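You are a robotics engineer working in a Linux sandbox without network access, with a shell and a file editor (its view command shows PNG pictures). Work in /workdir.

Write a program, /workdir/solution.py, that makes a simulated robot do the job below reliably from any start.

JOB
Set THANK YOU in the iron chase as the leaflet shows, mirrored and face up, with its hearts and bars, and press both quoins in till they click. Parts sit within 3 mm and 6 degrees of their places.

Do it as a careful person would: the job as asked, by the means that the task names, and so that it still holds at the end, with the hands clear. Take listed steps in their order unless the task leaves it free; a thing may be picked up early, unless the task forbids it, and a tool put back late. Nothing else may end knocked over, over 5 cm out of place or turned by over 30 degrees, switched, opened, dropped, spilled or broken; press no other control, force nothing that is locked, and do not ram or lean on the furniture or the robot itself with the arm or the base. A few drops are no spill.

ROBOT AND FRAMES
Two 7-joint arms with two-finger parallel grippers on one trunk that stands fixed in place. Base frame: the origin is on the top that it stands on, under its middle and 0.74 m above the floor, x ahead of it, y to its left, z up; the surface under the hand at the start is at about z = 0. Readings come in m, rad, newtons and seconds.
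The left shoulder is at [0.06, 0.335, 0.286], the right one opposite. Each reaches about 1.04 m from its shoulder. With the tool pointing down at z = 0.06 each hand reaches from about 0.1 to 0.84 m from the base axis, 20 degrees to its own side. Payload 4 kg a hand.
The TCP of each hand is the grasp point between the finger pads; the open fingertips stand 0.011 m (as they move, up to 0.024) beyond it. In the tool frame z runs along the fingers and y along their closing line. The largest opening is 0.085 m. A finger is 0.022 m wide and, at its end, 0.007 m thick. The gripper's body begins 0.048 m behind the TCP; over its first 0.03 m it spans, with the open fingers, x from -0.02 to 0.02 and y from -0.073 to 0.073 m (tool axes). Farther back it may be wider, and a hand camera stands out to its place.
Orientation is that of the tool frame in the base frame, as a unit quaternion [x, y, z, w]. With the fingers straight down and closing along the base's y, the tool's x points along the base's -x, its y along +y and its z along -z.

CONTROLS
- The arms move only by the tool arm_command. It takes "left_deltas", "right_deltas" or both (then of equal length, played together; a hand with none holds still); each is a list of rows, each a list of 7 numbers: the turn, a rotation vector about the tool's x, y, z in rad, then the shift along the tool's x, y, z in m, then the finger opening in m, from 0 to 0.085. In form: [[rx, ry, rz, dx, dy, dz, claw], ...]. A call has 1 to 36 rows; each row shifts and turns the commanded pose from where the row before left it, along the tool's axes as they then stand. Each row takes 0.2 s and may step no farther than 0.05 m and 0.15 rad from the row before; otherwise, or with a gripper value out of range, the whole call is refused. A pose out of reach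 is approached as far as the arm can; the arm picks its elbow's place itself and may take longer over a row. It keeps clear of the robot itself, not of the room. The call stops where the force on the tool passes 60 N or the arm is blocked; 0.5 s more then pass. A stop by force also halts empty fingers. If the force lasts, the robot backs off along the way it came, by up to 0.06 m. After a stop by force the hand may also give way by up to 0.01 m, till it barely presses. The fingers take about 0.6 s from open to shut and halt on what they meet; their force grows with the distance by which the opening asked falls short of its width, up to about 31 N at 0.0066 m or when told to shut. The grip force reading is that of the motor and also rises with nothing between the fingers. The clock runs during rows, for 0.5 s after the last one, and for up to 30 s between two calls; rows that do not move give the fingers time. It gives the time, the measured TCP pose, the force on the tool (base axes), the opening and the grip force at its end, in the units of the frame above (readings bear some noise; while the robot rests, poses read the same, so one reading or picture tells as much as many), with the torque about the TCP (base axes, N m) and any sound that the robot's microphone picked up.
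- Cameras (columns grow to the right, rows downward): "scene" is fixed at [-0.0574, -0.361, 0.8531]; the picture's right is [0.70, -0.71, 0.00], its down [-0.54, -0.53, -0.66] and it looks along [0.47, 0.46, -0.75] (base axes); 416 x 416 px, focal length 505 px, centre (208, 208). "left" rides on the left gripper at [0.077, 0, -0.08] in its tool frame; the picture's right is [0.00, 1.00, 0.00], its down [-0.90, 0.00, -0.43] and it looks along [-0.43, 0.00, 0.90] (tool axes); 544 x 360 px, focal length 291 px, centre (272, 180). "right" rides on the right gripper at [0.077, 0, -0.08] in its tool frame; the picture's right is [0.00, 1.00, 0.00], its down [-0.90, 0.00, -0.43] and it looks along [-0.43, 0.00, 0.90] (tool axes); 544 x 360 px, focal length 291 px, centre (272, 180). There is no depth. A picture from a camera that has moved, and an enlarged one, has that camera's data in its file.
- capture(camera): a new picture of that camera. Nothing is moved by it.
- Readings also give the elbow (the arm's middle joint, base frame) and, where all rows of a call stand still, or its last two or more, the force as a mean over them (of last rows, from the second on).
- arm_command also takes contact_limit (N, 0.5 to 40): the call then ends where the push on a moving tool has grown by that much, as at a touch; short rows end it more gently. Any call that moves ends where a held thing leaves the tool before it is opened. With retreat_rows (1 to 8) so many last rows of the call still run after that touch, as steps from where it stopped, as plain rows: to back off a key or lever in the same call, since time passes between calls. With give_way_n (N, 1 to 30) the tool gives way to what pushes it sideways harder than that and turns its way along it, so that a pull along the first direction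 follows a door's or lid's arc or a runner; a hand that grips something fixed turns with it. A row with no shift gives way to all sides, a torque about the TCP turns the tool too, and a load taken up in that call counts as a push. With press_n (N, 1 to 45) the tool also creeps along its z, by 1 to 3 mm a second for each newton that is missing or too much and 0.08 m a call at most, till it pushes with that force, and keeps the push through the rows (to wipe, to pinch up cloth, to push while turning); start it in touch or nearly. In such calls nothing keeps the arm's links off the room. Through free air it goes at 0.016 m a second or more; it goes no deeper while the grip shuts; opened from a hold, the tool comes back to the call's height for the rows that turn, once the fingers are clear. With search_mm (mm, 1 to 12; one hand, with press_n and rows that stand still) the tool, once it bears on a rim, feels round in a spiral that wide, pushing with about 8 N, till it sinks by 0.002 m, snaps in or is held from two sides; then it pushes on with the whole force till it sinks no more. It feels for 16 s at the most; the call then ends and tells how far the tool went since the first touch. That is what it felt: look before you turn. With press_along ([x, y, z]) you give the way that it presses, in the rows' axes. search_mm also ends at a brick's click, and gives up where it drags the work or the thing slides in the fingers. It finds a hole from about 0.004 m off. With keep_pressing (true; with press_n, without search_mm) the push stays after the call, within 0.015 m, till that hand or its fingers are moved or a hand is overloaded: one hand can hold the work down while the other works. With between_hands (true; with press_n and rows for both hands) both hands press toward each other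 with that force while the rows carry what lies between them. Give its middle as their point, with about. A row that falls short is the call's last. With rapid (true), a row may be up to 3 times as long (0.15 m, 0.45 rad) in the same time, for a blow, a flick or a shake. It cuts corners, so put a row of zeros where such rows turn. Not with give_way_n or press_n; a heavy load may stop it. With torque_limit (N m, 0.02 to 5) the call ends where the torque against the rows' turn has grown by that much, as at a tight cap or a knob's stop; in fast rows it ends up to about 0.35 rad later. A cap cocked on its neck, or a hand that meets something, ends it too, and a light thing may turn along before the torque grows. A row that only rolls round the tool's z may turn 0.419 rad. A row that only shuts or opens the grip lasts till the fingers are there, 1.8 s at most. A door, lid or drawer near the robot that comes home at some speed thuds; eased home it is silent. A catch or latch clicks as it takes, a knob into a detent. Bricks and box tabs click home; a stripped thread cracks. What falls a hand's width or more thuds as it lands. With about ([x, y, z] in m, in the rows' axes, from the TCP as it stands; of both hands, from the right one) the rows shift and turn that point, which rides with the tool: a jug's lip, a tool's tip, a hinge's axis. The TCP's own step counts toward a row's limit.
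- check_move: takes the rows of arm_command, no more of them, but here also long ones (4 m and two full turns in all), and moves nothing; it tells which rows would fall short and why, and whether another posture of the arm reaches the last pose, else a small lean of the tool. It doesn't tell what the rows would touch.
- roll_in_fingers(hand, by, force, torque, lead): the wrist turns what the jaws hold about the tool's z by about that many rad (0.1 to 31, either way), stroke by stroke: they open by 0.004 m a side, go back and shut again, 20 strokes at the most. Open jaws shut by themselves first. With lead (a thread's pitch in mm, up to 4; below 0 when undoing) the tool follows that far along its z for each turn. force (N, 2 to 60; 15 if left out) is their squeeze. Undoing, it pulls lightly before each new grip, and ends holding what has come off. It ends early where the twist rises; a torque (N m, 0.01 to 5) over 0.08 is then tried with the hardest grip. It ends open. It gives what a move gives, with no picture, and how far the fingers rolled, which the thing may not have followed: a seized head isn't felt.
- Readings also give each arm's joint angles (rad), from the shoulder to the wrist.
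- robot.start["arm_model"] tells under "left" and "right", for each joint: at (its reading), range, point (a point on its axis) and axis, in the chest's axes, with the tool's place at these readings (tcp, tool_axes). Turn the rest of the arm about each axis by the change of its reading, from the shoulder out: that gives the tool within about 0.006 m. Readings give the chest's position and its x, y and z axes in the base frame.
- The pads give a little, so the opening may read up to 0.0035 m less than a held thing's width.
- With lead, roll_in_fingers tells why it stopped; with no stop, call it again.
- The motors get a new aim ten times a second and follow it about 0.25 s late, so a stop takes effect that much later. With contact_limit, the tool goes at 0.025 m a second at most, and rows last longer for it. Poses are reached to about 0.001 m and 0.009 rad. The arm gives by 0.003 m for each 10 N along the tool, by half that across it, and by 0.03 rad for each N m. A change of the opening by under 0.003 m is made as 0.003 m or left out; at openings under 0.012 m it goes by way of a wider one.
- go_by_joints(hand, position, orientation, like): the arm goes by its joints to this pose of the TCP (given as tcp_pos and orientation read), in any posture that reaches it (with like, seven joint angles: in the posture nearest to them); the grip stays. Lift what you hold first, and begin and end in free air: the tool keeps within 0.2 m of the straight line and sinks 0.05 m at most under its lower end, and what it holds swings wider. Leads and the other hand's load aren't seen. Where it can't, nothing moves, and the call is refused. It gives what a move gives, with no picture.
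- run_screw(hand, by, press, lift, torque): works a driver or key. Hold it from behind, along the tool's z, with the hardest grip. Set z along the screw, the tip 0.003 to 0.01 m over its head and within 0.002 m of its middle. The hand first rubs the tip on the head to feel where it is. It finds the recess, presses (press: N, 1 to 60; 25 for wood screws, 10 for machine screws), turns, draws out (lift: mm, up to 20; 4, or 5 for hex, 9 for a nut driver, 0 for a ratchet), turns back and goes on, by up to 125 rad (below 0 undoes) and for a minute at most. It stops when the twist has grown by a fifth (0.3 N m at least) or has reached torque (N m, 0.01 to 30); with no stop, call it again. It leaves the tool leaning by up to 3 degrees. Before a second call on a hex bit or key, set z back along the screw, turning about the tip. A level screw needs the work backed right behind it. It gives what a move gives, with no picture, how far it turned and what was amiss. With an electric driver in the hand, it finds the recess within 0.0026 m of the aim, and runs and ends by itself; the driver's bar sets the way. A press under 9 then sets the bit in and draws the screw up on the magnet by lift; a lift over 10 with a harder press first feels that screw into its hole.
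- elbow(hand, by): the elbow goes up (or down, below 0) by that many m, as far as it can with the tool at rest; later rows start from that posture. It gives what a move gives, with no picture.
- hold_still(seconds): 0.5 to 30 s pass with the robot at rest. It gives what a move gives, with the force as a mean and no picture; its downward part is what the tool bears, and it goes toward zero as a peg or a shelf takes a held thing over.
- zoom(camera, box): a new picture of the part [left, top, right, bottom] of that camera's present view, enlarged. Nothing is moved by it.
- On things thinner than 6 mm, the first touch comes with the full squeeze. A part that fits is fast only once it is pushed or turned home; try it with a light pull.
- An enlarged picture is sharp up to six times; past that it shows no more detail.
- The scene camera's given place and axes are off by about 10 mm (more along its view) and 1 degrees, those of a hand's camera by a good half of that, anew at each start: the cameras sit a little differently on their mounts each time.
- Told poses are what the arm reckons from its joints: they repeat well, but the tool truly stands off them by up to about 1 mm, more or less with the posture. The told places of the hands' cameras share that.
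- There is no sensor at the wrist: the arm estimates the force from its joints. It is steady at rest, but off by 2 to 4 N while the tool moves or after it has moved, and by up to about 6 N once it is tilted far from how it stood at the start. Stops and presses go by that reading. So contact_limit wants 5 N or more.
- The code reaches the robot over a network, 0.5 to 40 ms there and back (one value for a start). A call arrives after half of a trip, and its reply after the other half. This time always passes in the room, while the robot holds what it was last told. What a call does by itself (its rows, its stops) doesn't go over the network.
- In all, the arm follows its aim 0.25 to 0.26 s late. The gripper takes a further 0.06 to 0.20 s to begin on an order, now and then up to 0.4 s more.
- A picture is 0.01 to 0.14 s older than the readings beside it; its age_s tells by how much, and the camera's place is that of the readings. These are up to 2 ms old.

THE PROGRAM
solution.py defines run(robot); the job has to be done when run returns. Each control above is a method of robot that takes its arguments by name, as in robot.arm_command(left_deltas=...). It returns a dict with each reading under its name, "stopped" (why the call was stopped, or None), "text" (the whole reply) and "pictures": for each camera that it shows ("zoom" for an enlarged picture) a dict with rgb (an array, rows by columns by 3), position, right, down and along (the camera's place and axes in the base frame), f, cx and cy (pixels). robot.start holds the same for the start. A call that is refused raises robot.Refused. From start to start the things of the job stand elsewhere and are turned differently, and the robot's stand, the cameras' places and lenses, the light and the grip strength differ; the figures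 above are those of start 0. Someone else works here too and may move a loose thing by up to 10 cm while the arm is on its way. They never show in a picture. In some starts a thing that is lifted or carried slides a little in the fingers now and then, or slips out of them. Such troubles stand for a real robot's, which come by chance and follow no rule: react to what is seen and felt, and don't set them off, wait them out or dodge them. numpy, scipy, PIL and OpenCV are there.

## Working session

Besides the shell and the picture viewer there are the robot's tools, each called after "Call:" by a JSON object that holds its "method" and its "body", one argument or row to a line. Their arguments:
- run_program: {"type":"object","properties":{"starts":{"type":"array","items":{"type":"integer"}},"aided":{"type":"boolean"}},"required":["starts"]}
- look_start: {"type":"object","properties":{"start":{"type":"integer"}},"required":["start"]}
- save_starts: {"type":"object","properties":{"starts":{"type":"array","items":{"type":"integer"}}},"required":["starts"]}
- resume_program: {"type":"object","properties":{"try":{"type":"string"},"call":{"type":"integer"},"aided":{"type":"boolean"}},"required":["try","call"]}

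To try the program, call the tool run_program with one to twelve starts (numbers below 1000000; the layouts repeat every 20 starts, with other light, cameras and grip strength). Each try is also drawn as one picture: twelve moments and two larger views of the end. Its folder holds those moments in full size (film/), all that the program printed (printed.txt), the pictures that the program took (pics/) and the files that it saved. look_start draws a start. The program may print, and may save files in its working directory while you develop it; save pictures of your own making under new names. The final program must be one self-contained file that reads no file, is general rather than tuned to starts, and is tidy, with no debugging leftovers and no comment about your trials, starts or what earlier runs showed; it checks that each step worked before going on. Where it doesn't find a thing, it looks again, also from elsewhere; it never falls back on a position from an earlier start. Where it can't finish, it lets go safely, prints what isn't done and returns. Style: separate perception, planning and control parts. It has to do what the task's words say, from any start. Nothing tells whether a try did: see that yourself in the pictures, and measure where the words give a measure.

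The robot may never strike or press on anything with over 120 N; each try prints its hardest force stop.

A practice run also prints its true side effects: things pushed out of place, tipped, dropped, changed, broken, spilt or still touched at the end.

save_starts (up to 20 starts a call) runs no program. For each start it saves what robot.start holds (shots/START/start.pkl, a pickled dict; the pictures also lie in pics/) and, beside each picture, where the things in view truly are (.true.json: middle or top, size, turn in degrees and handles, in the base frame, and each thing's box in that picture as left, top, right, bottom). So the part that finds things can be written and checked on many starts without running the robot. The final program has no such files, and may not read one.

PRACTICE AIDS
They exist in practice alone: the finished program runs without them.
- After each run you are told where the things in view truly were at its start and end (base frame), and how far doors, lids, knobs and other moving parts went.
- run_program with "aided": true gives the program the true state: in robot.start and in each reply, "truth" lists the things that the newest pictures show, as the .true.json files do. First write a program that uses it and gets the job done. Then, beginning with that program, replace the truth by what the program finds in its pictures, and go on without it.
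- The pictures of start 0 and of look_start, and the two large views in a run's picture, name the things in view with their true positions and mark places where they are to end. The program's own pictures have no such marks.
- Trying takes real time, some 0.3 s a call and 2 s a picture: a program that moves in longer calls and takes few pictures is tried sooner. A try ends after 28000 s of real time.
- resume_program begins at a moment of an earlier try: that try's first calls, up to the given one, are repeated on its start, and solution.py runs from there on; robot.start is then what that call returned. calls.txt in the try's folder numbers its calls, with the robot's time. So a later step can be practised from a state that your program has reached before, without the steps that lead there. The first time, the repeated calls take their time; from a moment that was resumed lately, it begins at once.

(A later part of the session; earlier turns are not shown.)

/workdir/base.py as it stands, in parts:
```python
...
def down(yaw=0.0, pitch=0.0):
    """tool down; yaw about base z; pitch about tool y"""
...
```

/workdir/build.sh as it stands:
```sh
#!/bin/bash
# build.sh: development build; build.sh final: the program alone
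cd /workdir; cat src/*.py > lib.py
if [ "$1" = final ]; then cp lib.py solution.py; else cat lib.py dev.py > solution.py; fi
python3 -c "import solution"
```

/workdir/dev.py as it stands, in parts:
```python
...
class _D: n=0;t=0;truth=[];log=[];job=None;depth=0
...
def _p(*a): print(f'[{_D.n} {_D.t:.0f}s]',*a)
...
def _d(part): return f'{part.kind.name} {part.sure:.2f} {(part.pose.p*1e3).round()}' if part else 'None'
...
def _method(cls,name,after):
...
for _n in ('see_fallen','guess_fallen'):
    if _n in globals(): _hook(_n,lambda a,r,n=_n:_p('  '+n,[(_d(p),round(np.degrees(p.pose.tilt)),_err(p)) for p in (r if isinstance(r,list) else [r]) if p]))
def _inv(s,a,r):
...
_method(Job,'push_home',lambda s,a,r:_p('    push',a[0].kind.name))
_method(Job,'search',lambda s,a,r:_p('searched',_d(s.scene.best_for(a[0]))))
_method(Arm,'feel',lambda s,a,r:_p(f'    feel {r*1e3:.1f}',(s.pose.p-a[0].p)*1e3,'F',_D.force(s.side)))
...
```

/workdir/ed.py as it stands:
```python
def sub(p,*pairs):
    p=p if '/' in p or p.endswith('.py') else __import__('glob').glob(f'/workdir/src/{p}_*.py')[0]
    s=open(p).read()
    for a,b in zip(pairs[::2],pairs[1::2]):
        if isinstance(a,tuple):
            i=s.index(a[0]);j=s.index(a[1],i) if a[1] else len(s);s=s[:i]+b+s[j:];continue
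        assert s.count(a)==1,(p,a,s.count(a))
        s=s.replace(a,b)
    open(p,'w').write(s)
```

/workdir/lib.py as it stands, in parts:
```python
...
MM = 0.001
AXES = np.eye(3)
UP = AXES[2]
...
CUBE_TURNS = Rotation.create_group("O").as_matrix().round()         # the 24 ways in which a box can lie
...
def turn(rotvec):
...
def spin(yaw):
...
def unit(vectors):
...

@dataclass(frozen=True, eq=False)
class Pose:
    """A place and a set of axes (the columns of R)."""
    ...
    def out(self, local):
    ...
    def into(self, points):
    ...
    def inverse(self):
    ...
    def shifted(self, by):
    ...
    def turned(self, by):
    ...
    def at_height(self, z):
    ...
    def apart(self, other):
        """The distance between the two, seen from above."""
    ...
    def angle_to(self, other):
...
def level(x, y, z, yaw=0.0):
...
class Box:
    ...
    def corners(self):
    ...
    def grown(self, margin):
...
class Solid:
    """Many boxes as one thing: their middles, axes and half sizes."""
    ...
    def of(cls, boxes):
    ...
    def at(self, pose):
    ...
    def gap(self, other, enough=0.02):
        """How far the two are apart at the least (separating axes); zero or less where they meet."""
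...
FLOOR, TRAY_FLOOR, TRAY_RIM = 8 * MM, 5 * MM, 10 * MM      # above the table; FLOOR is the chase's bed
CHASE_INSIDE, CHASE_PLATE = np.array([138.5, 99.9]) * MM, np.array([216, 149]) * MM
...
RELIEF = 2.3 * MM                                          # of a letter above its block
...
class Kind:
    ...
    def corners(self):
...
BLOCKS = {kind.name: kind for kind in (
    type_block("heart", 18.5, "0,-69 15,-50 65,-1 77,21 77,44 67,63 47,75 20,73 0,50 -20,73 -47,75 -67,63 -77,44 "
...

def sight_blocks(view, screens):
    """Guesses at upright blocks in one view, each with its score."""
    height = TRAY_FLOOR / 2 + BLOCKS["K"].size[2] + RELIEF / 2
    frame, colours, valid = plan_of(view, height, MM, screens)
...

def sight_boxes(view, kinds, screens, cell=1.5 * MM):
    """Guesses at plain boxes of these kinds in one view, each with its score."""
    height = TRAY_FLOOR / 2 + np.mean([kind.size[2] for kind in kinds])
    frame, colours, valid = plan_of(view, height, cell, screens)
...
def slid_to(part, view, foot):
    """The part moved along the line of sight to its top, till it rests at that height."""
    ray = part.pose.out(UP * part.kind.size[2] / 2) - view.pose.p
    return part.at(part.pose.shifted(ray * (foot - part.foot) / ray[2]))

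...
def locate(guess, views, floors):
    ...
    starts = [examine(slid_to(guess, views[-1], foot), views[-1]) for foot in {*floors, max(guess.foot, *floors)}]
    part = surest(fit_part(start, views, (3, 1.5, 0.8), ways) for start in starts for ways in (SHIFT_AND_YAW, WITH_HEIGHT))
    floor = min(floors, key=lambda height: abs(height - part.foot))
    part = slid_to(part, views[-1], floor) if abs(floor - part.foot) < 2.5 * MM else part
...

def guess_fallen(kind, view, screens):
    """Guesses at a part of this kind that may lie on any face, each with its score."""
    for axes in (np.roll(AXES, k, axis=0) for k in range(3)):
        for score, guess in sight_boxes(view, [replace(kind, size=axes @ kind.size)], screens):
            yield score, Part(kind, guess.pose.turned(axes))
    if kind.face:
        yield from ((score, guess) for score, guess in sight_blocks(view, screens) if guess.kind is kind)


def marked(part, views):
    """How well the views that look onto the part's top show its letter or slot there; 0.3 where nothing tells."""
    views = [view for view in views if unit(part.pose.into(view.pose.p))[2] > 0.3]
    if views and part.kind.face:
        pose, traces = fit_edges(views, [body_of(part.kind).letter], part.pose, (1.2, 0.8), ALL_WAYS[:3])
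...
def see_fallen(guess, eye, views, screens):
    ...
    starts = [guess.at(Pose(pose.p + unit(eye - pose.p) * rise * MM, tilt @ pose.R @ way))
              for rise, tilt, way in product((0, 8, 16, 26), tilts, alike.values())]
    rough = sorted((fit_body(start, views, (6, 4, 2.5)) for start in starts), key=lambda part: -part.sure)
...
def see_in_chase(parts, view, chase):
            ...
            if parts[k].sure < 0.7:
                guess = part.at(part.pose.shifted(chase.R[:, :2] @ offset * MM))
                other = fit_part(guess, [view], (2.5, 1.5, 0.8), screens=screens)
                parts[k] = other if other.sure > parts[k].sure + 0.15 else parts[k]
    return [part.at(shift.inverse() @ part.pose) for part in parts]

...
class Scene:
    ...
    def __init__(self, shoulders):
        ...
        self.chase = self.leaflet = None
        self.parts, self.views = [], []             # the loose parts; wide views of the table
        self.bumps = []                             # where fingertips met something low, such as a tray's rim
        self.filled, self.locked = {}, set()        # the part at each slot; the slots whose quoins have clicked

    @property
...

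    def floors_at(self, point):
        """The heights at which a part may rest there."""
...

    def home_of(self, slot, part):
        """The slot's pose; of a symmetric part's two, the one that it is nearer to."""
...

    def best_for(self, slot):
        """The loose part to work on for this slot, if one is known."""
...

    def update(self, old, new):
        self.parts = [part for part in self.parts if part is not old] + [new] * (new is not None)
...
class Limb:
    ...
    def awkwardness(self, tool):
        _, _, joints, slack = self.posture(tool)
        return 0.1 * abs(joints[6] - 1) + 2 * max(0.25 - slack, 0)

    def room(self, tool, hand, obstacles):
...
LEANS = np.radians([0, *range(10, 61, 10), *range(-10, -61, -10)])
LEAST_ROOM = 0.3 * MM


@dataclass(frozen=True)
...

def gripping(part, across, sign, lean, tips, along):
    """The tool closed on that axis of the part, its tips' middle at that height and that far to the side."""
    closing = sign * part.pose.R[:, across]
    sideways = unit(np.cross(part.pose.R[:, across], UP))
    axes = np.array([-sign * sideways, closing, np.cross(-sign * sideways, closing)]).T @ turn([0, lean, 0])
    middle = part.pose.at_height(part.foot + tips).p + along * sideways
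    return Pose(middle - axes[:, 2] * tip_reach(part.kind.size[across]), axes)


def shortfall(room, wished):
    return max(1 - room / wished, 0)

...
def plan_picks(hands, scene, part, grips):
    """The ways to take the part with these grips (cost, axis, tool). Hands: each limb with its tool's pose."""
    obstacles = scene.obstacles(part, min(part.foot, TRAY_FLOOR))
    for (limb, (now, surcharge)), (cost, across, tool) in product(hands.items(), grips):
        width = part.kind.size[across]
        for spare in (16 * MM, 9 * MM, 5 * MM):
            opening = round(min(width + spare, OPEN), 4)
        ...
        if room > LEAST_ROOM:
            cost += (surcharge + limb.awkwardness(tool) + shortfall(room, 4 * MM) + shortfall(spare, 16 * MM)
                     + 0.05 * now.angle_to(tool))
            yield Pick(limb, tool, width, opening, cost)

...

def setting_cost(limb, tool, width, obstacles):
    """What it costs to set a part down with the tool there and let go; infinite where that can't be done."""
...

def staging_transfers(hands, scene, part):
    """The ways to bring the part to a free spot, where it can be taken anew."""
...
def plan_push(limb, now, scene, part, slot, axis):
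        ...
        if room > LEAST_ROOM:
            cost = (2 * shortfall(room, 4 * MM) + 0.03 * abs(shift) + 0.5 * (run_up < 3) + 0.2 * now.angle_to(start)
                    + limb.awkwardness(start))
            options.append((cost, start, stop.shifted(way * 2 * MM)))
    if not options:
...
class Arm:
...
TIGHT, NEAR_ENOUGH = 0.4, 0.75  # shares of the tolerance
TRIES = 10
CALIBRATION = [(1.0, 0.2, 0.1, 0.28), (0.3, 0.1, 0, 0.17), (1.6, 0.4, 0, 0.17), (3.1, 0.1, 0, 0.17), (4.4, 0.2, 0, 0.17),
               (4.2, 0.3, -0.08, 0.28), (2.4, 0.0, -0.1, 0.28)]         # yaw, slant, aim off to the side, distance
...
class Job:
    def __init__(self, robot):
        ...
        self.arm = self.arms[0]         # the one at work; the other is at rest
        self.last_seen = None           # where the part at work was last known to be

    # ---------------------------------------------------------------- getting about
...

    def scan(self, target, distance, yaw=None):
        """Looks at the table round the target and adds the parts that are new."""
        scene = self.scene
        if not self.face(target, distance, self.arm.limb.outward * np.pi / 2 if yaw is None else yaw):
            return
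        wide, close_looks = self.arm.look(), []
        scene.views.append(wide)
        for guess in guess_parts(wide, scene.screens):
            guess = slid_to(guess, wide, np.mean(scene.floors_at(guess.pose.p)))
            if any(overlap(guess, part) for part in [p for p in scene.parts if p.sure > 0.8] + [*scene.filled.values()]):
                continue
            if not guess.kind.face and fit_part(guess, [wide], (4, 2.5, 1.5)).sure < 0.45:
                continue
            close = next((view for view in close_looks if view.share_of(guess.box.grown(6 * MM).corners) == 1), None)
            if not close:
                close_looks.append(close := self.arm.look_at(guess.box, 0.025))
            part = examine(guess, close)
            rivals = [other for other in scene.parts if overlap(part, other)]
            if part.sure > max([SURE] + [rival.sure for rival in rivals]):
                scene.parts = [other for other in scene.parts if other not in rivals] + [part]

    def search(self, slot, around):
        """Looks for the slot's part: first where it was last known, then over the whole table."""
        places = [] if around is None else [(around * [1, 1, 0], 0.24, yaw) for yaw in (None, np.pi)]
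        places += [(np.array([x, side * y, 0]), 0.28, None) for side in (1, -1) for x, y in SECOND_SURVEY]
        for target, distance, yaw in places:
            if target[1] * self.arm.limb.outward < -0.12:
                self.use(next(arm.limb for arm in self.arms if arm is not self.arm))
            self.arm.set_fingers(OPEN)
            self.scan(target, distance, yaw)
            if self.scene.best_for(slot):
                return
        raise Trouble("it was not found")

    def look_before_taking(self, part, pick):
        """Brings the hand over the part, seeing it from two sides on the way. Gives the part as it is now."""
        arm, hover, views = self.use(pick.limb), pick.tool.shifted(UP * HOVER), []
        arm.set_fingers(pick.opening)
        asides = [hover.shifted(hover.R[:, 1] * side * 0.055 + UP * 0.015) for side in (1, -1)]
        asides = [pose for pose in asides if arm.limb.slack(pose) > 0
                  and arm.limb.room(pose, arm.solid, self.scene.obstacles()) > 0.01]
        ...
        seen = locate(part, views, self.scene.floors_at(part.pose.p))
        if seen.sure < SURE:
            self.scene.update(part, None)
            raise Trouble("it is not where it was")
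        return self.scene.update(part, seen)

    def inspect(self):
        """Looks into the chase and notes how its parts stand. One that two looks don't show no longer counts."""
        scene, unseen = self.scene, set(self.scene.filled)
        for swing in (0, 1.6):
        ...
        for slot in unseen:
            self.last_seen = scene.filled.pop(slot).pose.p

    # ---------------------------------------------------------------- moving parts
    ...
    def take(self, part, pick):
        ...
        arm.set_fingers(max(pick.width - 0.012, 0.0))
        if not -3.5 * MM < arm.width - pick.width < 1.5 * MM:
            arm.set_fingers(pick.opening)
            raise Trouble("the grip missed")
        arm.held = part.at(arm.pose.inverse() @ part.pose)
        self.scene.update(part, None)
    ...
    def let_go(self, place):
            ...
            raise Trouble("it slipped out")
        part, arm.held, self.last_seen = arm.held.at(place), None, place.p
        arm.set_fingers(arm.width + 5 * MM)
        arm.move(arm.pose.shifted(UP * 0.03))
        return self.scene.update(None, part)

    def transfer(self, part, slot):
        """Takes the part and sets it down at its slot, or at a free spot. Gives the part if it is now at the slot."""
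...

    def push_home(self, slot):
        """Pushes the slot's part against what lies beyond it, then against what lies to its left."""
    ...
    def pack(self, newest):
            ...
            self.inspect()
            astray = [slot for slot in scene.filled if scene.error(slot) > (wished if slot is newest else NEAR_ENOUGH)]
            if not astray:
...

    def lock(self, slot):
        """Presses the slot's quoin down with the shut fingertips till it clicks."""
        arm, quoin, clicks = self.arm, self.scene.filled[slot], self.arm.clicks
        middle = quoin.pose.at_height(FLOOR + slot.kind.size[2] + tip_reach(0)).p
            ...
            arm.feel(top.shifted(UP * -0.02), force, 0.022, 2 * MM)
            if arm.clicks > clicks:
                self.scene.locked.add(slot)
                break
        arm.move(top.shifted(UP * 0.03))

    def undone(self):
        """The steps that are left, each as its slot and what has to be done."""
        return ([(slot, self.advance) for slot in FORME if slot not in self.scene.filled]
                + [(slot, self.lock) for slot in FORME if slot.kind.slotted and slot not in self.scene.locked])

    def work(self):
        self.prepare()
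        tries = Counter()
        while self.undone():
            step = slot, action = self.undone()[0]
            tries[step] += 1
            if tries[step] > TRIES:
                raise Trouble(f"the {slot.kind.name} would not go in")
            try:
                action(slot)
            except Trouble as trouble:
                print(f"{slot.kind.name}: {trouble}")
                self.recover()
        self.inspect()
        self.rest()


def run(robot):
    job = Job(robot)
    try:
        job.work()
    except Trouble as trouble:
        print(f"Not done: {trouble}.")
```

```bash
cd /workdir && cat > e31.py <<'E'
from ed import sub
sub('d',
'def sight_blocks(view, screens):','def sight_blocks(view, screens, floor=TRAY_FLOOR / 2):',
'    height = TRAY_FLOOR / 2 + BLOCKS["K"].size[2] + RELIEF / 2','    height = floor + BLOCKS["K"].size[2] + RELIEF / 2',
'def sight_boxes(view, kinds, screens, cell=1.5 * MM):','def sight_boxes(view, kinds, screens, floor=TRAY_FLOOR / 2, cell=1.5 * MM):',
'    height = TRAY_FLOOR / 2 + np.mean(','    height = floor + np.mean(',
('def guess_fallen(','def marked('),'''def guess_fallen(kind, view, screens):
    """Guesses at a part of this kind that lies on any face, on the table or on other parts; the likeliest first."""
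    guesses = []
    for floor in (TRAY_FLOOR / 2, FLOOR + BLOCKS["K"].size[2]):
        for axes in (np.roll(AXES, k, axis=0) for k in range(3)):
            sighted = sight_boxes(view, [replace(kind, size=axes @ kind.size)], screens, floor)
            guesses += [(score, Part(kind, guess.pose.turned(axes))) for score, guess in sighted if score > 0.2]
        if kind.face:
            guesses += [(score, guess) for score, guess in sight_blocks(view, screens, floor) if guess.kind is kind]
    return [slid_to(guess, view, 0.0) for _, guess in sorted(guesses, key=lambda guess: -guess[0])]


''',
'product((0, 8, 16, 26), tilts','product(range(2, 35, 8), tilts',
'    ray = part.pose.out(UP * part.kind.size[2] / 2) - view.pose.p\n','    ray = part.pose.p + UP * (part.pose.p[2] - part.foot) - view.pose.p\n',
('    part = surest(fit_part(start, views, (3, 1.5, 0.8), ways)','    floor = min(floors'),
'''    fits = [fit_part(start, views, (3, 1.5, 0.8), ways) for start in starts for ways in (SHIFT_AND_YAW, WITH_HEIGHT)]
    part = max(fits, key=lambda fit: fit.sure - 0.015 * fit.pose.apart(guess.pose) / MM)
''',
'''                guess = part.at(part.pose.shifted(chase.R[:, :2] @ offset * MM))
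''','''                guess = part.at(part.pose.shifted(chase.R[:, :2] @ offset * MM))
                if part.kind is LONG_BAR:
                    guess = fit_part(guess, [view], (6, 4), np.r_[chase.R[:, 0], 0, 0, 0][None], screens)
''')
sub('e',
'''        self.parts, self.views = [], []             # the loose parts; wide views of the table
''','''        self.parts, self.lost = [], []              # the loose parts; those that have left their places unseen
        self.views, self.failed = [], []            # wide views of the table; picks that went wrong
''',
'''        self.filled, self.locked = {}, set()        # the part at each slot; the slots whose quoins have clicked
''','''        self.filled = {}                            # the part at each slot
        self.jammed, self.locked = set(), set()     # slots whose parts wouldn't be pushed home; whose quoins clicked
''',
('    def floors_at(','    def home_of('),'''    def over_plate(self, point):
        return np.all(np.abs(self.chase.into(point)[:2]) < CHASE_PLATE / 2)

    def floors_at(self, point):
        """The heights at which a part may rest there."""
        return [FLOOR] if self.over_plate(point) else [0.0, TRAY_FLOOR]

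''',
('    def best_for(','    def update('),'''    def is_near(self, slot, part):
        """Whether the part stands so close to the slot that pushes will bring it home."""
        (x, y, z), angle = self.misfit(slot, part)
        return part.upright and -0.003 < x < 0.022 and -0.016 < y < 0.003 and abs(z) < 0.003 and angle < 0.3

    def best_for(self, slot):
        """The loose part to work on for this slot, if one is known."""
        home = self.chase @ slot.pose
        return max((part for part in self.parts if part.kind is slot.kind), default=None,
                   key=lambda part: min(part.sure, 0.75) - 0.3 * home.apart(part.pose))

''',
'        return 0.1 * abs(joints[6] - 1) + 2 * max(0.25 - slack, 0)\n','        return 0.1 * abs(joints[6] - 1) + 2 * max(0.25 - slack, 0) + 3 * max(joints[0] - 1, 0)\n',
'LEAST_ROOM = 0.3 * MM\n','LEAST_ROOM = 0.3 * MM\nWIDEST = OPEN - 8 * MM          # of what the fingers can take\n',
('def gripping(','def shortfall('),'''def gripping(part, across, sign, lean, tips, along):
    """The tool closed on that axis of the part, its tips' middle at that height and that far to the side."""
    box, axis = part.box, part.pose.R[:, across]
    sideways = unit(np.cross(axis, UP))
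    upward = np.cross(sideways, axis)
    axes = np.array([-sign * sideways, sign * axis, -upward]).T @ turn([0, lean, 0])
    middle = box.pose.p + upward * (part.foot + tips - box.pose.p[2]) + along * sideways
    return Pose(middle - axes[:, 2] * tip_reach(box.size[across]), axes)


''',
'''    obstacles = scene.obstacles(part, min(part.foot, TRAY_FLOOR))
''','''    obstacles = scene.obstacles(part, np.clip(part.foot, 0, TRAY_FLOOR))
''',
'        width = part.kind.size[across]\n        for spare','        width = part.box.size[across]\n        for spare',
'''            cost += (surcharge + limb.awkwardness(tool) + shortfall(room, 4 * MM) + shortfall(spare, 16 * MM)
                     + 0.05 * now.angle_to(tool))
''','''            failures = sum(pick.limb is limb and tool.apart(pick.tool) < 0.01 and tool.angle_to(pick.tool) < 0.25
                           for pick in scene.failed)
            cost += (surcharge + limb.awkwardness(tool) + shortfall(room, 4 * MM) + shortfall(spare, 16 * MM)
                     + 0.05 * now.angle_to(tool) + 1.5 * failures)
''',
'def setting_cost(','''def rolling_grips(part, across):
    """Grips that stop short of the part's middle, so the fingertips clear the ground whichever way up it is set down."""
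    half = part.box.pose.p[2] - part.foot
    for sign, lean in product((1, -1), LEANS):
        tool = gripping(part, across, sign, lean, max(half, 2 * half - 0.02), 0.0)
        for short in (4, 6) if half > 8 * MM else (5, 4):
            yield 0.1 * short, across, tool.shifted(-tool.R[:, 2] * short * MM)


def rolls_left(kind, axes):
    """How many quarter turns about a gripped axis a part with these axes is from standing upright."""
    up = np.argmax(np.abs(axes[2]))
    if up == 2:
        return 0 if axes[2, 2] > 0 else 2
    return 1 if kind.size[1 - up] < WIDEST else 2


def setting_cost(''',
('def staging_transfers(','@dataclass(frozen=True, eq=False)\nclass Push'),'''def staging_picks(hands, scene, part, across):
    if rolls_left(part.kind, part.pose.R):
        grips = rolling_grips(part, across)
    else:
        play = max(part.kind.size[1 - across] / 2 - 12 * MM, 5 * MM)
        alongs = [(share * 3 * MM, share * (play - 3 * MM)) for share in (0, -1, 1)]
        grips = upright_grips(part, across, min(method_for(part.kind).tips, 10) * MM, alongs)
    return distinct(plan_picks(hands, scene, part, list(grips)), lambda pick: pick)


def staging_transfers(hands, scene, part):
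    """The ways to bring the part to a free spot, where it can be taken anew; if it fell over, a turn nearer upright."""
    kind, rolls = part.kind, rolls_left(part.kind, part.pose.R)
    spots, obstacles = list(islice(free_spots(scene, part), 6)), scene.obstacles(part)
    for across in np.flatnonzero((kind.size < WIDEST) & (np.abs(part.pose.R[2]) < 0.6)):
        picks = staging_picks(hands, scene, part, across)
        for way in (way for way in CUBE_TURNS if way[0, across] == 1 and rolls_left(kind, way) <= rolls):
            leans = {pick: np.arccos(np.clip(-way[2] @ part.pose.R.T @ pick.tool.R[:, 2], -1, 1)) for pick in picks}
            costs = {pick: pick.cost + 4 + 10 * (0 < rolls == rolls_left(kind, way)) + 2 * (rolls > 0) * lean ** 4
                     for pick, lean in leans.items() if lean < LEANS.max() + 0.1}
            for pick, (rank, spot), eighth in product(sorted(costs, key=costs.get)[:8], enumerate(spots), range(8)):
                axes = spin(scene.chase.yaw + eighth * np.pi / 4) @ way
                goal = Part(kind, Pose(spot.p, axes)).resting_at(0.0).pose
                tool = goal @ part.pose.inverse() @ pick.tool
                cost = costs[pick] + setting_cost(pick.limb, tool, pick.width, obstacles) + 0.1 * rank
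                if cost < np.inf:
                    cost += 0.1 * goal.angle_to(scene.chase) + 3 * shortfall(pick.limb.slack(tool), 0.3)
                    yield Transfer(pick, goal, cost)


def plan_transfers(hands, scene, part, slot):
    """The ways to bring the part on toward its slot, the best first. Without a slot it is laid aside."""
    if slot and part.upright:
        yield from distinct(direct_transfers(hands, scene, part, slot), lambda transfer: transfer.pick)[:10]
    yield from distinct(staging_transfers(hands, scene, part), lambda transfer: transfer.pick)


''',
'''            cost = (2 * shortfall(room, 4 * MM) + 0.03 * abs(shift) + 0.5 * (run_up < 3) + 0.2 * now.angle_to(start)
                    + limb.awkwardness(start))
''','''            last_room = Solid.of(finger_boxes(0.0)).at(stop.shifted(-way * 1.5 * MM)).gap(obstacles)
            cost = (2 * shortfall(room, 4 * MM) + shortfall(last_room, 1.2 * MM) + 0.03 * abs(shift) + 0.5 * (run_up < 3)
                    + 0.2 * now.angle_to(start) + limb.awkwardness(start))
''')
sub('g',
'TRIES = 10\n','TRIES = 16                      # at one step\n',
'''        self.last_seen = None           # where the part at work was last known to be
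''','''        self.refused = robot.Refused
        self.beat = cycle([(np.array([x, side * y, 0]), None) for side in (1, -1) for x, y in SECOND_SURVEY])

    @property
    def clicks(self):
        return sum(arm.clicks for arm in self.arms)
''',
('    def scan(','    def look_before_taking('),'''    def scan(self, target, distance, yaw=None):
        """Looks at the table round the target and adds the upright parts that are new. Gives the view, if it got one."""
        scene = self.scene
        if not self.face(target, distance, self.arm.limb.outward * np.pi / 2 if yaw is None else yaw):
            return None
        wide, close_looks = self.arm.look(), []
        scene.views.append(wide)
        for guess in guess_parts(wide, scene.screens):
            guess = slid_to(guess, wide, np.mean(scene.floors_at(guess.pose.p)))
            if any(overlap(guess, part) for part in [p for p in scene.parts if p.sure > 0.8] + [*scene.filled.values()]):
                continue
            if not guess.kind.face and fit_part(guess, [wide], (4, 2.5, 1.5)).sure < 0.4:
                continue
            close = next((view for view in close_looks if view.share_of(guess.box.grown(6 * MM).corners) == 1), None)
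            if not close:
                close_looks.append(close := self.arm.look_at(guess.box, 0.025))
            part = examine(guess, close)
            rivals = [other for other in scene.parts if overlap(part, other)]
            if part.sure > max([SURE] + [rival.sure for rival in rivals]):
                scene.parts = [other for other in scene.parts if other not in rivals] + [part]
        return wide

    def look_all_round(self, part):
        """Slanting views of the part, and of the space over it, from four sides."""
        space = Box(level(*part.pose.p + UP * 0.01), part.kind.size.max() * (1 - UP) + UP * 0.045)
        yaw = lean_and_yaw(self.arm.pose)[1]
        return [self.arm.look_at(space, 0.015) for quarter in range(4)
                if self.face(space.pose.p, 0.19, yaw + quarter * np.pi / 2, 0.7)]

    def study(self, kind, wide, studied):
        """Takes a closer look at what may be a fallen part of this kind in the wide view. Gives it, if it is one."""
        scene = self.scene
        known, placed = scene.parts + list(scene.filled.values()), [p for p in scene.filled.values() if p.kind is kind]
        fresh = (guess for guess in guess_fallen(kind, wide, scene.screens)
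                 if not any(overlap(guess, other) for other in scene.parts + placed + studied))
        for guess in islice(fresh, 3):
            studied.append(guess)
            views = self.look_all_round(guess)
            if len(views) > 2:
                part = see_fallen(guess, wide.pose.p, views, [other.box for other in known])
                if part.sure > SURE and not any(overlap(part, other) for other in known):
                    return part
        return None

    def search(self, kind, places, distance):
        """Looks at these places (each with a yaw) till another part of the kind turns up, whichever way up. Gives it."""
        scene, known, studied = self.scene, self.scene.parts, []
        for target, yaw in places:
            if target[1] * self.arm.limb.outward < -0.12:
                self.use(next(arm.limb for arm in self.arms if arm is not self.arm))
            self.arm.set_fingers(OPEN)
            wide = self.scan(target, distance, yaw)
            found = next((part for part in scene.parts
                          if part.kind is kind and not any(overlap(part, other) for other in known)), None)
            if wide and (not found or found.sure < 0.8):
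                scene.update(found, None)
                found = scene.update(None, self.study(kind, wide, studied) or found)
            if found:
                return found
        return None

    def seek(self, part):
        """Looks for a part round where it was last known to be."""
        here, outward = part.pose.at_height(0).p, self.arm.limb.outward
        places = [(here + [x, y * outward, 0], yaw * outward) for x, y, yaw in ((0, 0, 1.6), (0, 0.05, 3.1), (-0.04, 0, 0))]
        return self.search(part.kind, places, 0.24)

''',
'''        if seen.sure < SURE:
            self.scene.update(part, None)
            raise Trouble("it is not where it was")
''','''        if seen.sure < SURE:
            self.scene.update(part, None)
            self.scene.lost.append(part)
            raise Trouble("it is not where it was")
''',
'''        """Looks into the chase and notes how its parts stand. One that two looks don't show no longer counts."""
''','''        """Looks into the chase and notes how its parts stand. One that two looks don't show is sought nearby."""
''',
'''            self.last_seen = scene.filled.pop(slot).pose.p
''','''            part = scene.filled.pop(slot)
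            found = self.seek(part)
            if not found or scene.is_near(slot, found):
                scene.update(found, None)
                scene.filled[slot] = found or replace(part, sure=0.0)
''',
('        if not -3.5 * MM < arm.width','        arm.held = part.at(arm.pose'),'''        if not -3.5 * MM < arm.width - pick.width < 1.5 * MM:
            arm.set_fingers(pick.opening)
            raise Trouble("the grip missed")
''',
'''        part, arm.held, self.last_seen = arm.held.at(place), None, place.p
        arm.set_fingers(arm.width + 5 * MM)
        arm.move(arm.pose.shifted(UP * 0.03))
        return self.scene.update(None, part)
''','''        part, arm.held = self.scene.update(None, arm.held.at(place)), None
        arm.set_fingers(arm.width + 5 * MM)
        arm.move(arm.pose.shifted(UP * max(0.03, part.box.corners[:, 2].max() + 0.04 - arm.pose.p[2])))
        return part
''',
('    def transfer(self','    def push_home('),'''    def fetch(self, part, slot):
        """Goes to the part, sees how it lies now and grips it. Gives that, and the transfer that the grip is for."""
        plan, kind = self.choose_transfer(part, slot), part.kind
        try:
            for _ in range(3):
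                part = self.look_before_taking(part, plan.pick)
                if part.kind is not kind:
                    raise Trouble(f"it is the {part.kind.name}")
                plan = self.choose_transfer(part, slot)
                if plan.pick.limb is self.arm.limb and self.arm.pose.angle_to(plan.pick.tool) < 0.25:
                    break
            self.go(plan.pick.tool.shifted(UP * HOVER))
            self.take(part, plan.pick)
        except Trouble:
            self.scene.failed.append(plan.pick)
            raise
        return part, plan

    def transfer(self, part, slot):
        """Takes the part and sets it down at its slot, or at a free spot. Gives the part if it is now at the slot."""
        part, plan = self.fetch(part, slot)
        try:
            self.carry_over(plan.target)
            part = self.set_down(plan.target)
        except Trouble:
            if self.arm.held and self.arm.gripping:
                self.scene.failed.append(plan.pick)
                self.carry_over(part.pose)
                self.set_down(part.pose)
            raise
        return part if plan.final else None

''',
('            astray = [slot for slot in scene.filled','    def lock('),'''            astray = [slot for slot in FORME
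                      if slot in scene.filled and scene.error(slot) > (wished if slot is newest else NEAR_ENOUGH)]
            if not astray:
                return
        for slot in astray:
            if scene.error(slot) > (1 if slot is newest else 2) and slot not in scene.locked:
                scene.jammed.add(slot)
                scene.update(None, scene.filled.pop(slot))

    def fill(self, slot):
        """One try at filling the slot. Whatever would be in the way in the chase is first laid aside."""
        scene, clicks = self.scene, self.clicks
        while scene.lost:
            self.seek(scene.lost.pop())
        for later in FORME[FORME.index(slot):]:
            if later in scene.filled and later not in scene.locked:
                scene.update(None, scene.filled.pop(later))
        inside = [part for part in scene.parts if scene.over_plate(part.pose.p)]
        if len(inside) > 1 or inside and inside[0].kind is not slot.kind:
            self.transfer(inside[-1], None)
            return
        part = (inside[0] if inside else
                scene.best_for(slot) or self.search(slot.kind, islice(self.beat, len(SECOND_SURVEY)), 0.28))
        if not part:
            raise Trouble("it was not found")
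        if slot.kind.slotted or slot in scene.jammed or not scene.is_near(slot, part):
            part = self.transfer(part, slot)
        if part:
            scene.update(part, None)
            scene.filled[slot] = part
            if slot.kind.slotted and self.clicks > clicks:
                scene.locked.add(slot)
            self.pack(slot)

    def get_clear(self):
        """Puts down what the hand still holds, or notes where it was lost, and raises the hand over what lies about."""
        arm, height = self.arm, CARRY_HEIGHT + 0.04
        if arm.held and arm.gripping:
            arm.feel(arm.pose.shifted(UP * -(arm.load.foot + 4 * MM)), 6.0)
            self.let_go(arm.load.pose)
        elif arm.held:
            self.scene.lost.append(arm.load)
            arm.held = None
        if arm.pose.p[2] < height - 5 * MM:
            arm.run(glide(arm.pose, arm.pose.at_height(height), CAREFUL))

''',
'self.scene.filled[slot], self.arm.clicks','self.scene.filled[slot], self.clicks',
'            if arm.clicks > clicks:','            if self.clicks > clicks:',
('        arm.move(top.shifted(UP * 0.03))',None),'''        arm.move(top.shifted(UP * 0.03))
        if slot not in self.scene.locked:
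            self.pack(slot)

    def steps_left(self):
        """Each step that is still to do, as its slot and the action."""
        return ([(slot, self.fill) for slot in FORME if slot not in self.scene.filled]
                + [(slot, self.lock) for slot in FORME if slot.kind.slotted and slot not in self.scene.locked])

    def attempt(self, action, *arguments):
        """Carries out the action with the hand clear. Gives whether it went without trouble."""
        try:
            self.get_clear()
            action(*arguments)
            return True
        except (Trouble, self.refused) as trouble:
            print(f"{action.__name__} {' '.join(slot.kind.name for slot in arguments)}: {trouble}")
            return False

    def work(self):
        tries = Counter()
        if self.attempt(self.prepare):
            while self.steps_left() and tries[step := self.steps_left()[0]] < TRIES:
                tries[step] += 1
                self.attempt(step[1], step[0])
            if self.scene.filled:
                self.attempt(self.inspect)
        self.attempt(self.rest) or self.attempt(self.rest)

    def faults(self):
        """What is not as the job wants it."""
        scene = self.scene
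        for slot in FORME:
            if slot not in scene.filled:
                yield f"the {slot.kind.name} is not in the chase"
            elif scene.filled[slot].sure < 0.5 or scene.error(slot) > 1:
                yield f"the {slot.kind.name} was not seen at its place"
            elif slot.kind.slotted and slot not in scene.locked:
                yield f"the {slot.kind.name} has not clicked"


def run(robot):
    job = Job(robot)
    job.work()
    faults = list(job.faults())
    print(f"Not done: {'; '.join(faults)}." if faults else "The forme is set and both quoins have clicked.")
''')
sub('dev.py',"_method(Job,'search',lambda s,a,r:_p('searched',_d(s.scene.best_for(a[0]))))","_method(Job,'search',lambda s,a,r:_p('searched',a[0].name,_d(r)))\n_method(Job,'take',lambda s,a,r:_p('    took',a[0].kind.name,'%.1f'%((s.arm.width-a[1].width)*1e3)))",
"(r if isinstance(r,list) else [r])","(r[:3] if isinstance(r,list) else [r])")
E
python3 e31.py && ./build.sh && python3 s14.py c | cut -c1-150
```

```text
chase block 1034 sure [0.61 0.78 0.91] xy [0.37 0.69 1.27] yaw [0.44 1.83]
[]
chase long bar 167 sure [0.53 0.82 0.96] xy [0.46 0.91 3.84] yaw [0.79 1.93]
[[  0.53   3.83  -0.31  -0.6   -0.35   3.   332.  ]
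 [  0.61   3.11  -0.25  -0.6    0.1    3.   335.  ]
 [  0.83   2.11  -0.22  -0.6   -1.71   3.   686.  ]
 [  0.79   2.54   0.02  -0.6    0.38   5.   533.  ]
 [  0.73   2.16   0.11  -0.6   -0.49   6.   609.  ]]
chase side bar 32 sure [0.65 0.69 0.78] xy [0.44 0.63 0.8 ] yaw [0.35 0.48]
[]
chase brass quoin 24 sure [0.8  0.82 0.88] xy [0.3  0.71 0.82] yaw [0.49 0.57]
[]
chase steel quoin 16 sure [0.77 0.78 0.83] xy [0.26 0.73 0.78] yaw [0.5  0.67]
[]
```

```bash
cd /workdir && cat > ex8.py <<'E'

_carry=Job.carry_over;_dropped=Counter()
def _drop(job,target):
    arm=job.arm;kind=arm.held.kind;sc=job.scene
    if not hasattr(_D,'rng'): _D.rng=np.random.default_rng(int(sc.chase.p[0]*1e6))
    rng=_D.rng;key=len(sc.filled)
    _dropped[key]+=1
    if _dropped[key]>1 or (kind.face and rng.random()<0.55): return _carry(job,target)
    arm.move(arm.pose.shifted(UP*(CARRY_HEIGHT-arm.load.foot)))
    for _ in range(60):
        share=min(rng.uniform(0.1,1.2),1);place=arm.load.pose.p*(1-share)+target.p*share
        a=rng.uniform(0,6.3);axis=np.array([np.cos(a),np.sin(a),0])
        R=(target if share>.5 else arm.load.pose).R
        if not kind.face: axis=R[:,np.argmax(kind.size)]*rng.choice([-1,1])
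        goal=arm.held.at(Pose(place,turn(axis*rng.uniform(.6,.95)*(share<1))@R)).resting_at(0.042).pose
        tool=job.tool_for(goal)
        path=arm.limb.slack(tool)>0.05 and arm.limb.room(tool,arm.solid,sc.obstacles())>.003 and job.route_to(tool)
        if path and arm.can_follow(path): break
    else: return _carry(job,target)
    arm.follow(path);arm.set_fingers(min(arm.width+0.03,OPEN));_p('DROP',kind.name,(place*1e3).round(),round(share,2))
    raise Trouble('dropped')
Job.carry_over=_drop
E
cat lib.py dev.py ex8.py > solution.py
```

```text
(no output)
```

Call:
{"method": "run_program", "body": {
  "starts": [10,11],
  "aided": true
}}

```text
start 10: the program ran to its end; ended at 1308 s after 997 calls; force stops 0; side effects: none; picture: runs/025_start10/film.png
truly, at the start (base frame, m): letter k block middle [0.54, 0.232, 0.012], turned -33.0 degrees; letter n block middle [0.2, 0.179, 0.012], turned -12.0 degrees; letter a block middle [0.262, 0.084, 0.017], turned 8.0 degrees; letter h block middle [0.282, 0.166, 0.017], turned -147.0 degrees; letter t block middle [0.238, -0.059, 0.012], turned 146.0 degrees; heart block middle [0.202, -0.105, 0.012], turned -76.0 degrees; letter u block middle [0.134, -0.157, 0.012], turned 87.0 degrees; letter y block middle [0.456, -0.012, 0.012], turned 135.0 degrees; heart block middle [0.395, 0.342, 0.012], turned 154.0 degrees; long bar middle [0.527, -0.433, 0.008], turned -109.0 degrees; long bar middle [0.382, -0.391, 0.013], turned 148.0 degrees; side bar middle [0.437, -0.25, 0.008], turned 171.0 degrees; short steel quoin middle [0.072, -0.215, 0.01], turned 156.0 degrees; long brass quoin middle [0.261, -0.307, 0.015], turned -25.0 degrees; type forme leaflet middle [0.592,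 -0.151, 0.133], turned -89.0 degrees; cross screw middle [0.398, 0.441, 0.014], turned -90.0 degrees
truly, at the end (base frame, m): letter k block middle [0.385, -0.071, 0.02], turned -90.0 degrees; letter n block middle [0.385, -0.091, 0.02], turned -90.0 degrees; letter a block middle [0.385, -0.113, 0.02], turned -90.0 degrees; letter h block middle [0.385, -0.134, 0.02], turned -90.0 degrees; letter t block middle [0.385, -0.153, 0.02], turned -90.0 degrees; heart block middle [0.347, -0.07, 0.02], turned -90.0 degrees; letter u block middle [0.347, -0.089, 0.02], turned -90.0 degrees; letter o block middle [0.347, -0.111, 0.02], turned -90.0 degrees; letter y block middle [0.511, 0.146, 0.011], turned 90.0 degrees; long bar middle [0.366, -0.112, 0.016], turned -90.0 degrees; side bar middle [0.437, -0.25, 0.008], turned 171.0 degrees; short steel quoin middle [0.072, -0.215, 0.01], turned 156.0 degrees; long brass quoin middle [0.261, -0.307, 0.015], turned -25.0 degrees; axle nut middle [0.338, 0.441, 0.012], turned -90.0 degrees; handle block middle [0.398, 0.573, 0.036], turned -90.0 degrees; bar tray middle [0.338, -0.4, 0.005], turned -90.0 degrees
                                                                                                                                                                                                                                                                                                                                                                                                                                                                                                                                                                                                                                                                                                                                                                                                                                                                                                                                                                                                                                                                                                                                                                                                                                                                 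                                                                                                                                                                                                                                                                                                                                                                                                                                                                                                                                                                                                                                                                                                                                                                                                                                                                                                                                                                                                                                                                                                                                                                                                                                                                                                                                 .

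start 11: the program ran to its end; ended at 473 s after 434 calls; force stops 0; side effects: none; picture: runs/025_start11/film.png
truly, at the start (base frame, m): letter k block middle [0.447, 0.093, 0.017], turned 29.0 degrees; letter n block middle [0.204, 0.079, 0.012], turned -109.0 degrees; letter a block middle [0.131, -0.018, 0.012], turned -5.0 degrees; letter h block middle [0.203, 0.33, 0.012], turned -108.0 degrees; letter t block middle [0.504, 0.32, 0.012], turned -27.0 degrees; heart block middle [0.088, 0.073, 0.012], turned 23.0 degrees; letter u block middle [0.233, -0.075, 0.012], turned 43.0 degrees; letter o block middle [0.335, 0.099, 0.017], turned -171.0 degrees; letter y block middle [0.313, 0.037, 0.017], turned -120.0 degrees; heart block middle [0.269, 0.144, 0.017], turned -20.0 degrees; long bar middle [0.159, -0.237, 0.008], turned 149.0 degrees; long bar middle [0.247, -0.341, 0.013], turned -83.0 degrees; side bar middle [0.514, -0.412, 0.008], turned -69.0 degrees; short steel quoin middle [0.136, -0.456, 0.01], turned -17.0 degrees; long brass quoin middle [0.221, -0.16, 0.01], turned 155.0 degrees; type forme leaflet middle [0.599, -0.111, 0.133], turned -89.0 degrees
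truly, at the end (base frame, m): letter k block middle [0.54, 0.209, 0.01], turned -45.0 degrees; letter n block middle [0.204, 0.079, 0.012], turned -109.0 degrees; letter a block middle [0.131, -0.018, 0.012], turned -5.0 degrees; letter h block middle [0.203, 0.33, 0.012], turned -108.0 degrees; letter t block middle [0.504, 0.32, 0.012], turned -27.0 degrees; heart block middle [0.088, 0.073, 0.012], turned 23.0 degrees; letter u block middle [0.233, -0.075, 0.012], turned 43.0 degrees; letter o block middle [0.335, 0.099, 0.017], turned -171.0 degrees; letter y block middle [0.313, 0.037, 0.017], turned -120.0 degrees; heart block middle [0.269, 0.144, 0.017], turned -20.0 degrees; long bar middle [0.159, -0.237, 0.008], turned 149.0 degrees; long bar middle [0.247, -0.341, 0.013], turned -83.0 degrees; side bar middle [0.514, -0.412, 0.008], turned -69.0 degrees; short steel quoin middle [0.136, -0.456, 0.01], turned -17.0 degrees; long brass quoin middle [0.221, -0.16, 0.01], turned 155.0 degrees; axle nut middle [0.338, 0.441, 0.012], turned -90.0 degrees
                                                                                                                                                                                                                                                                                                                                                                                                                                                                                                                                                                                                                                                                                                                                                                                                                                                                                                                                                                                                                                                                                                                                                                                                                                                                                                                                                                      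                                                                                                                                                                                                                                                                                                                                                                                                                                                                                                                                                                                                                                                                                                                                                                                                                                                                                                                                                                                                                                                                                                                                                                                                                            .
```

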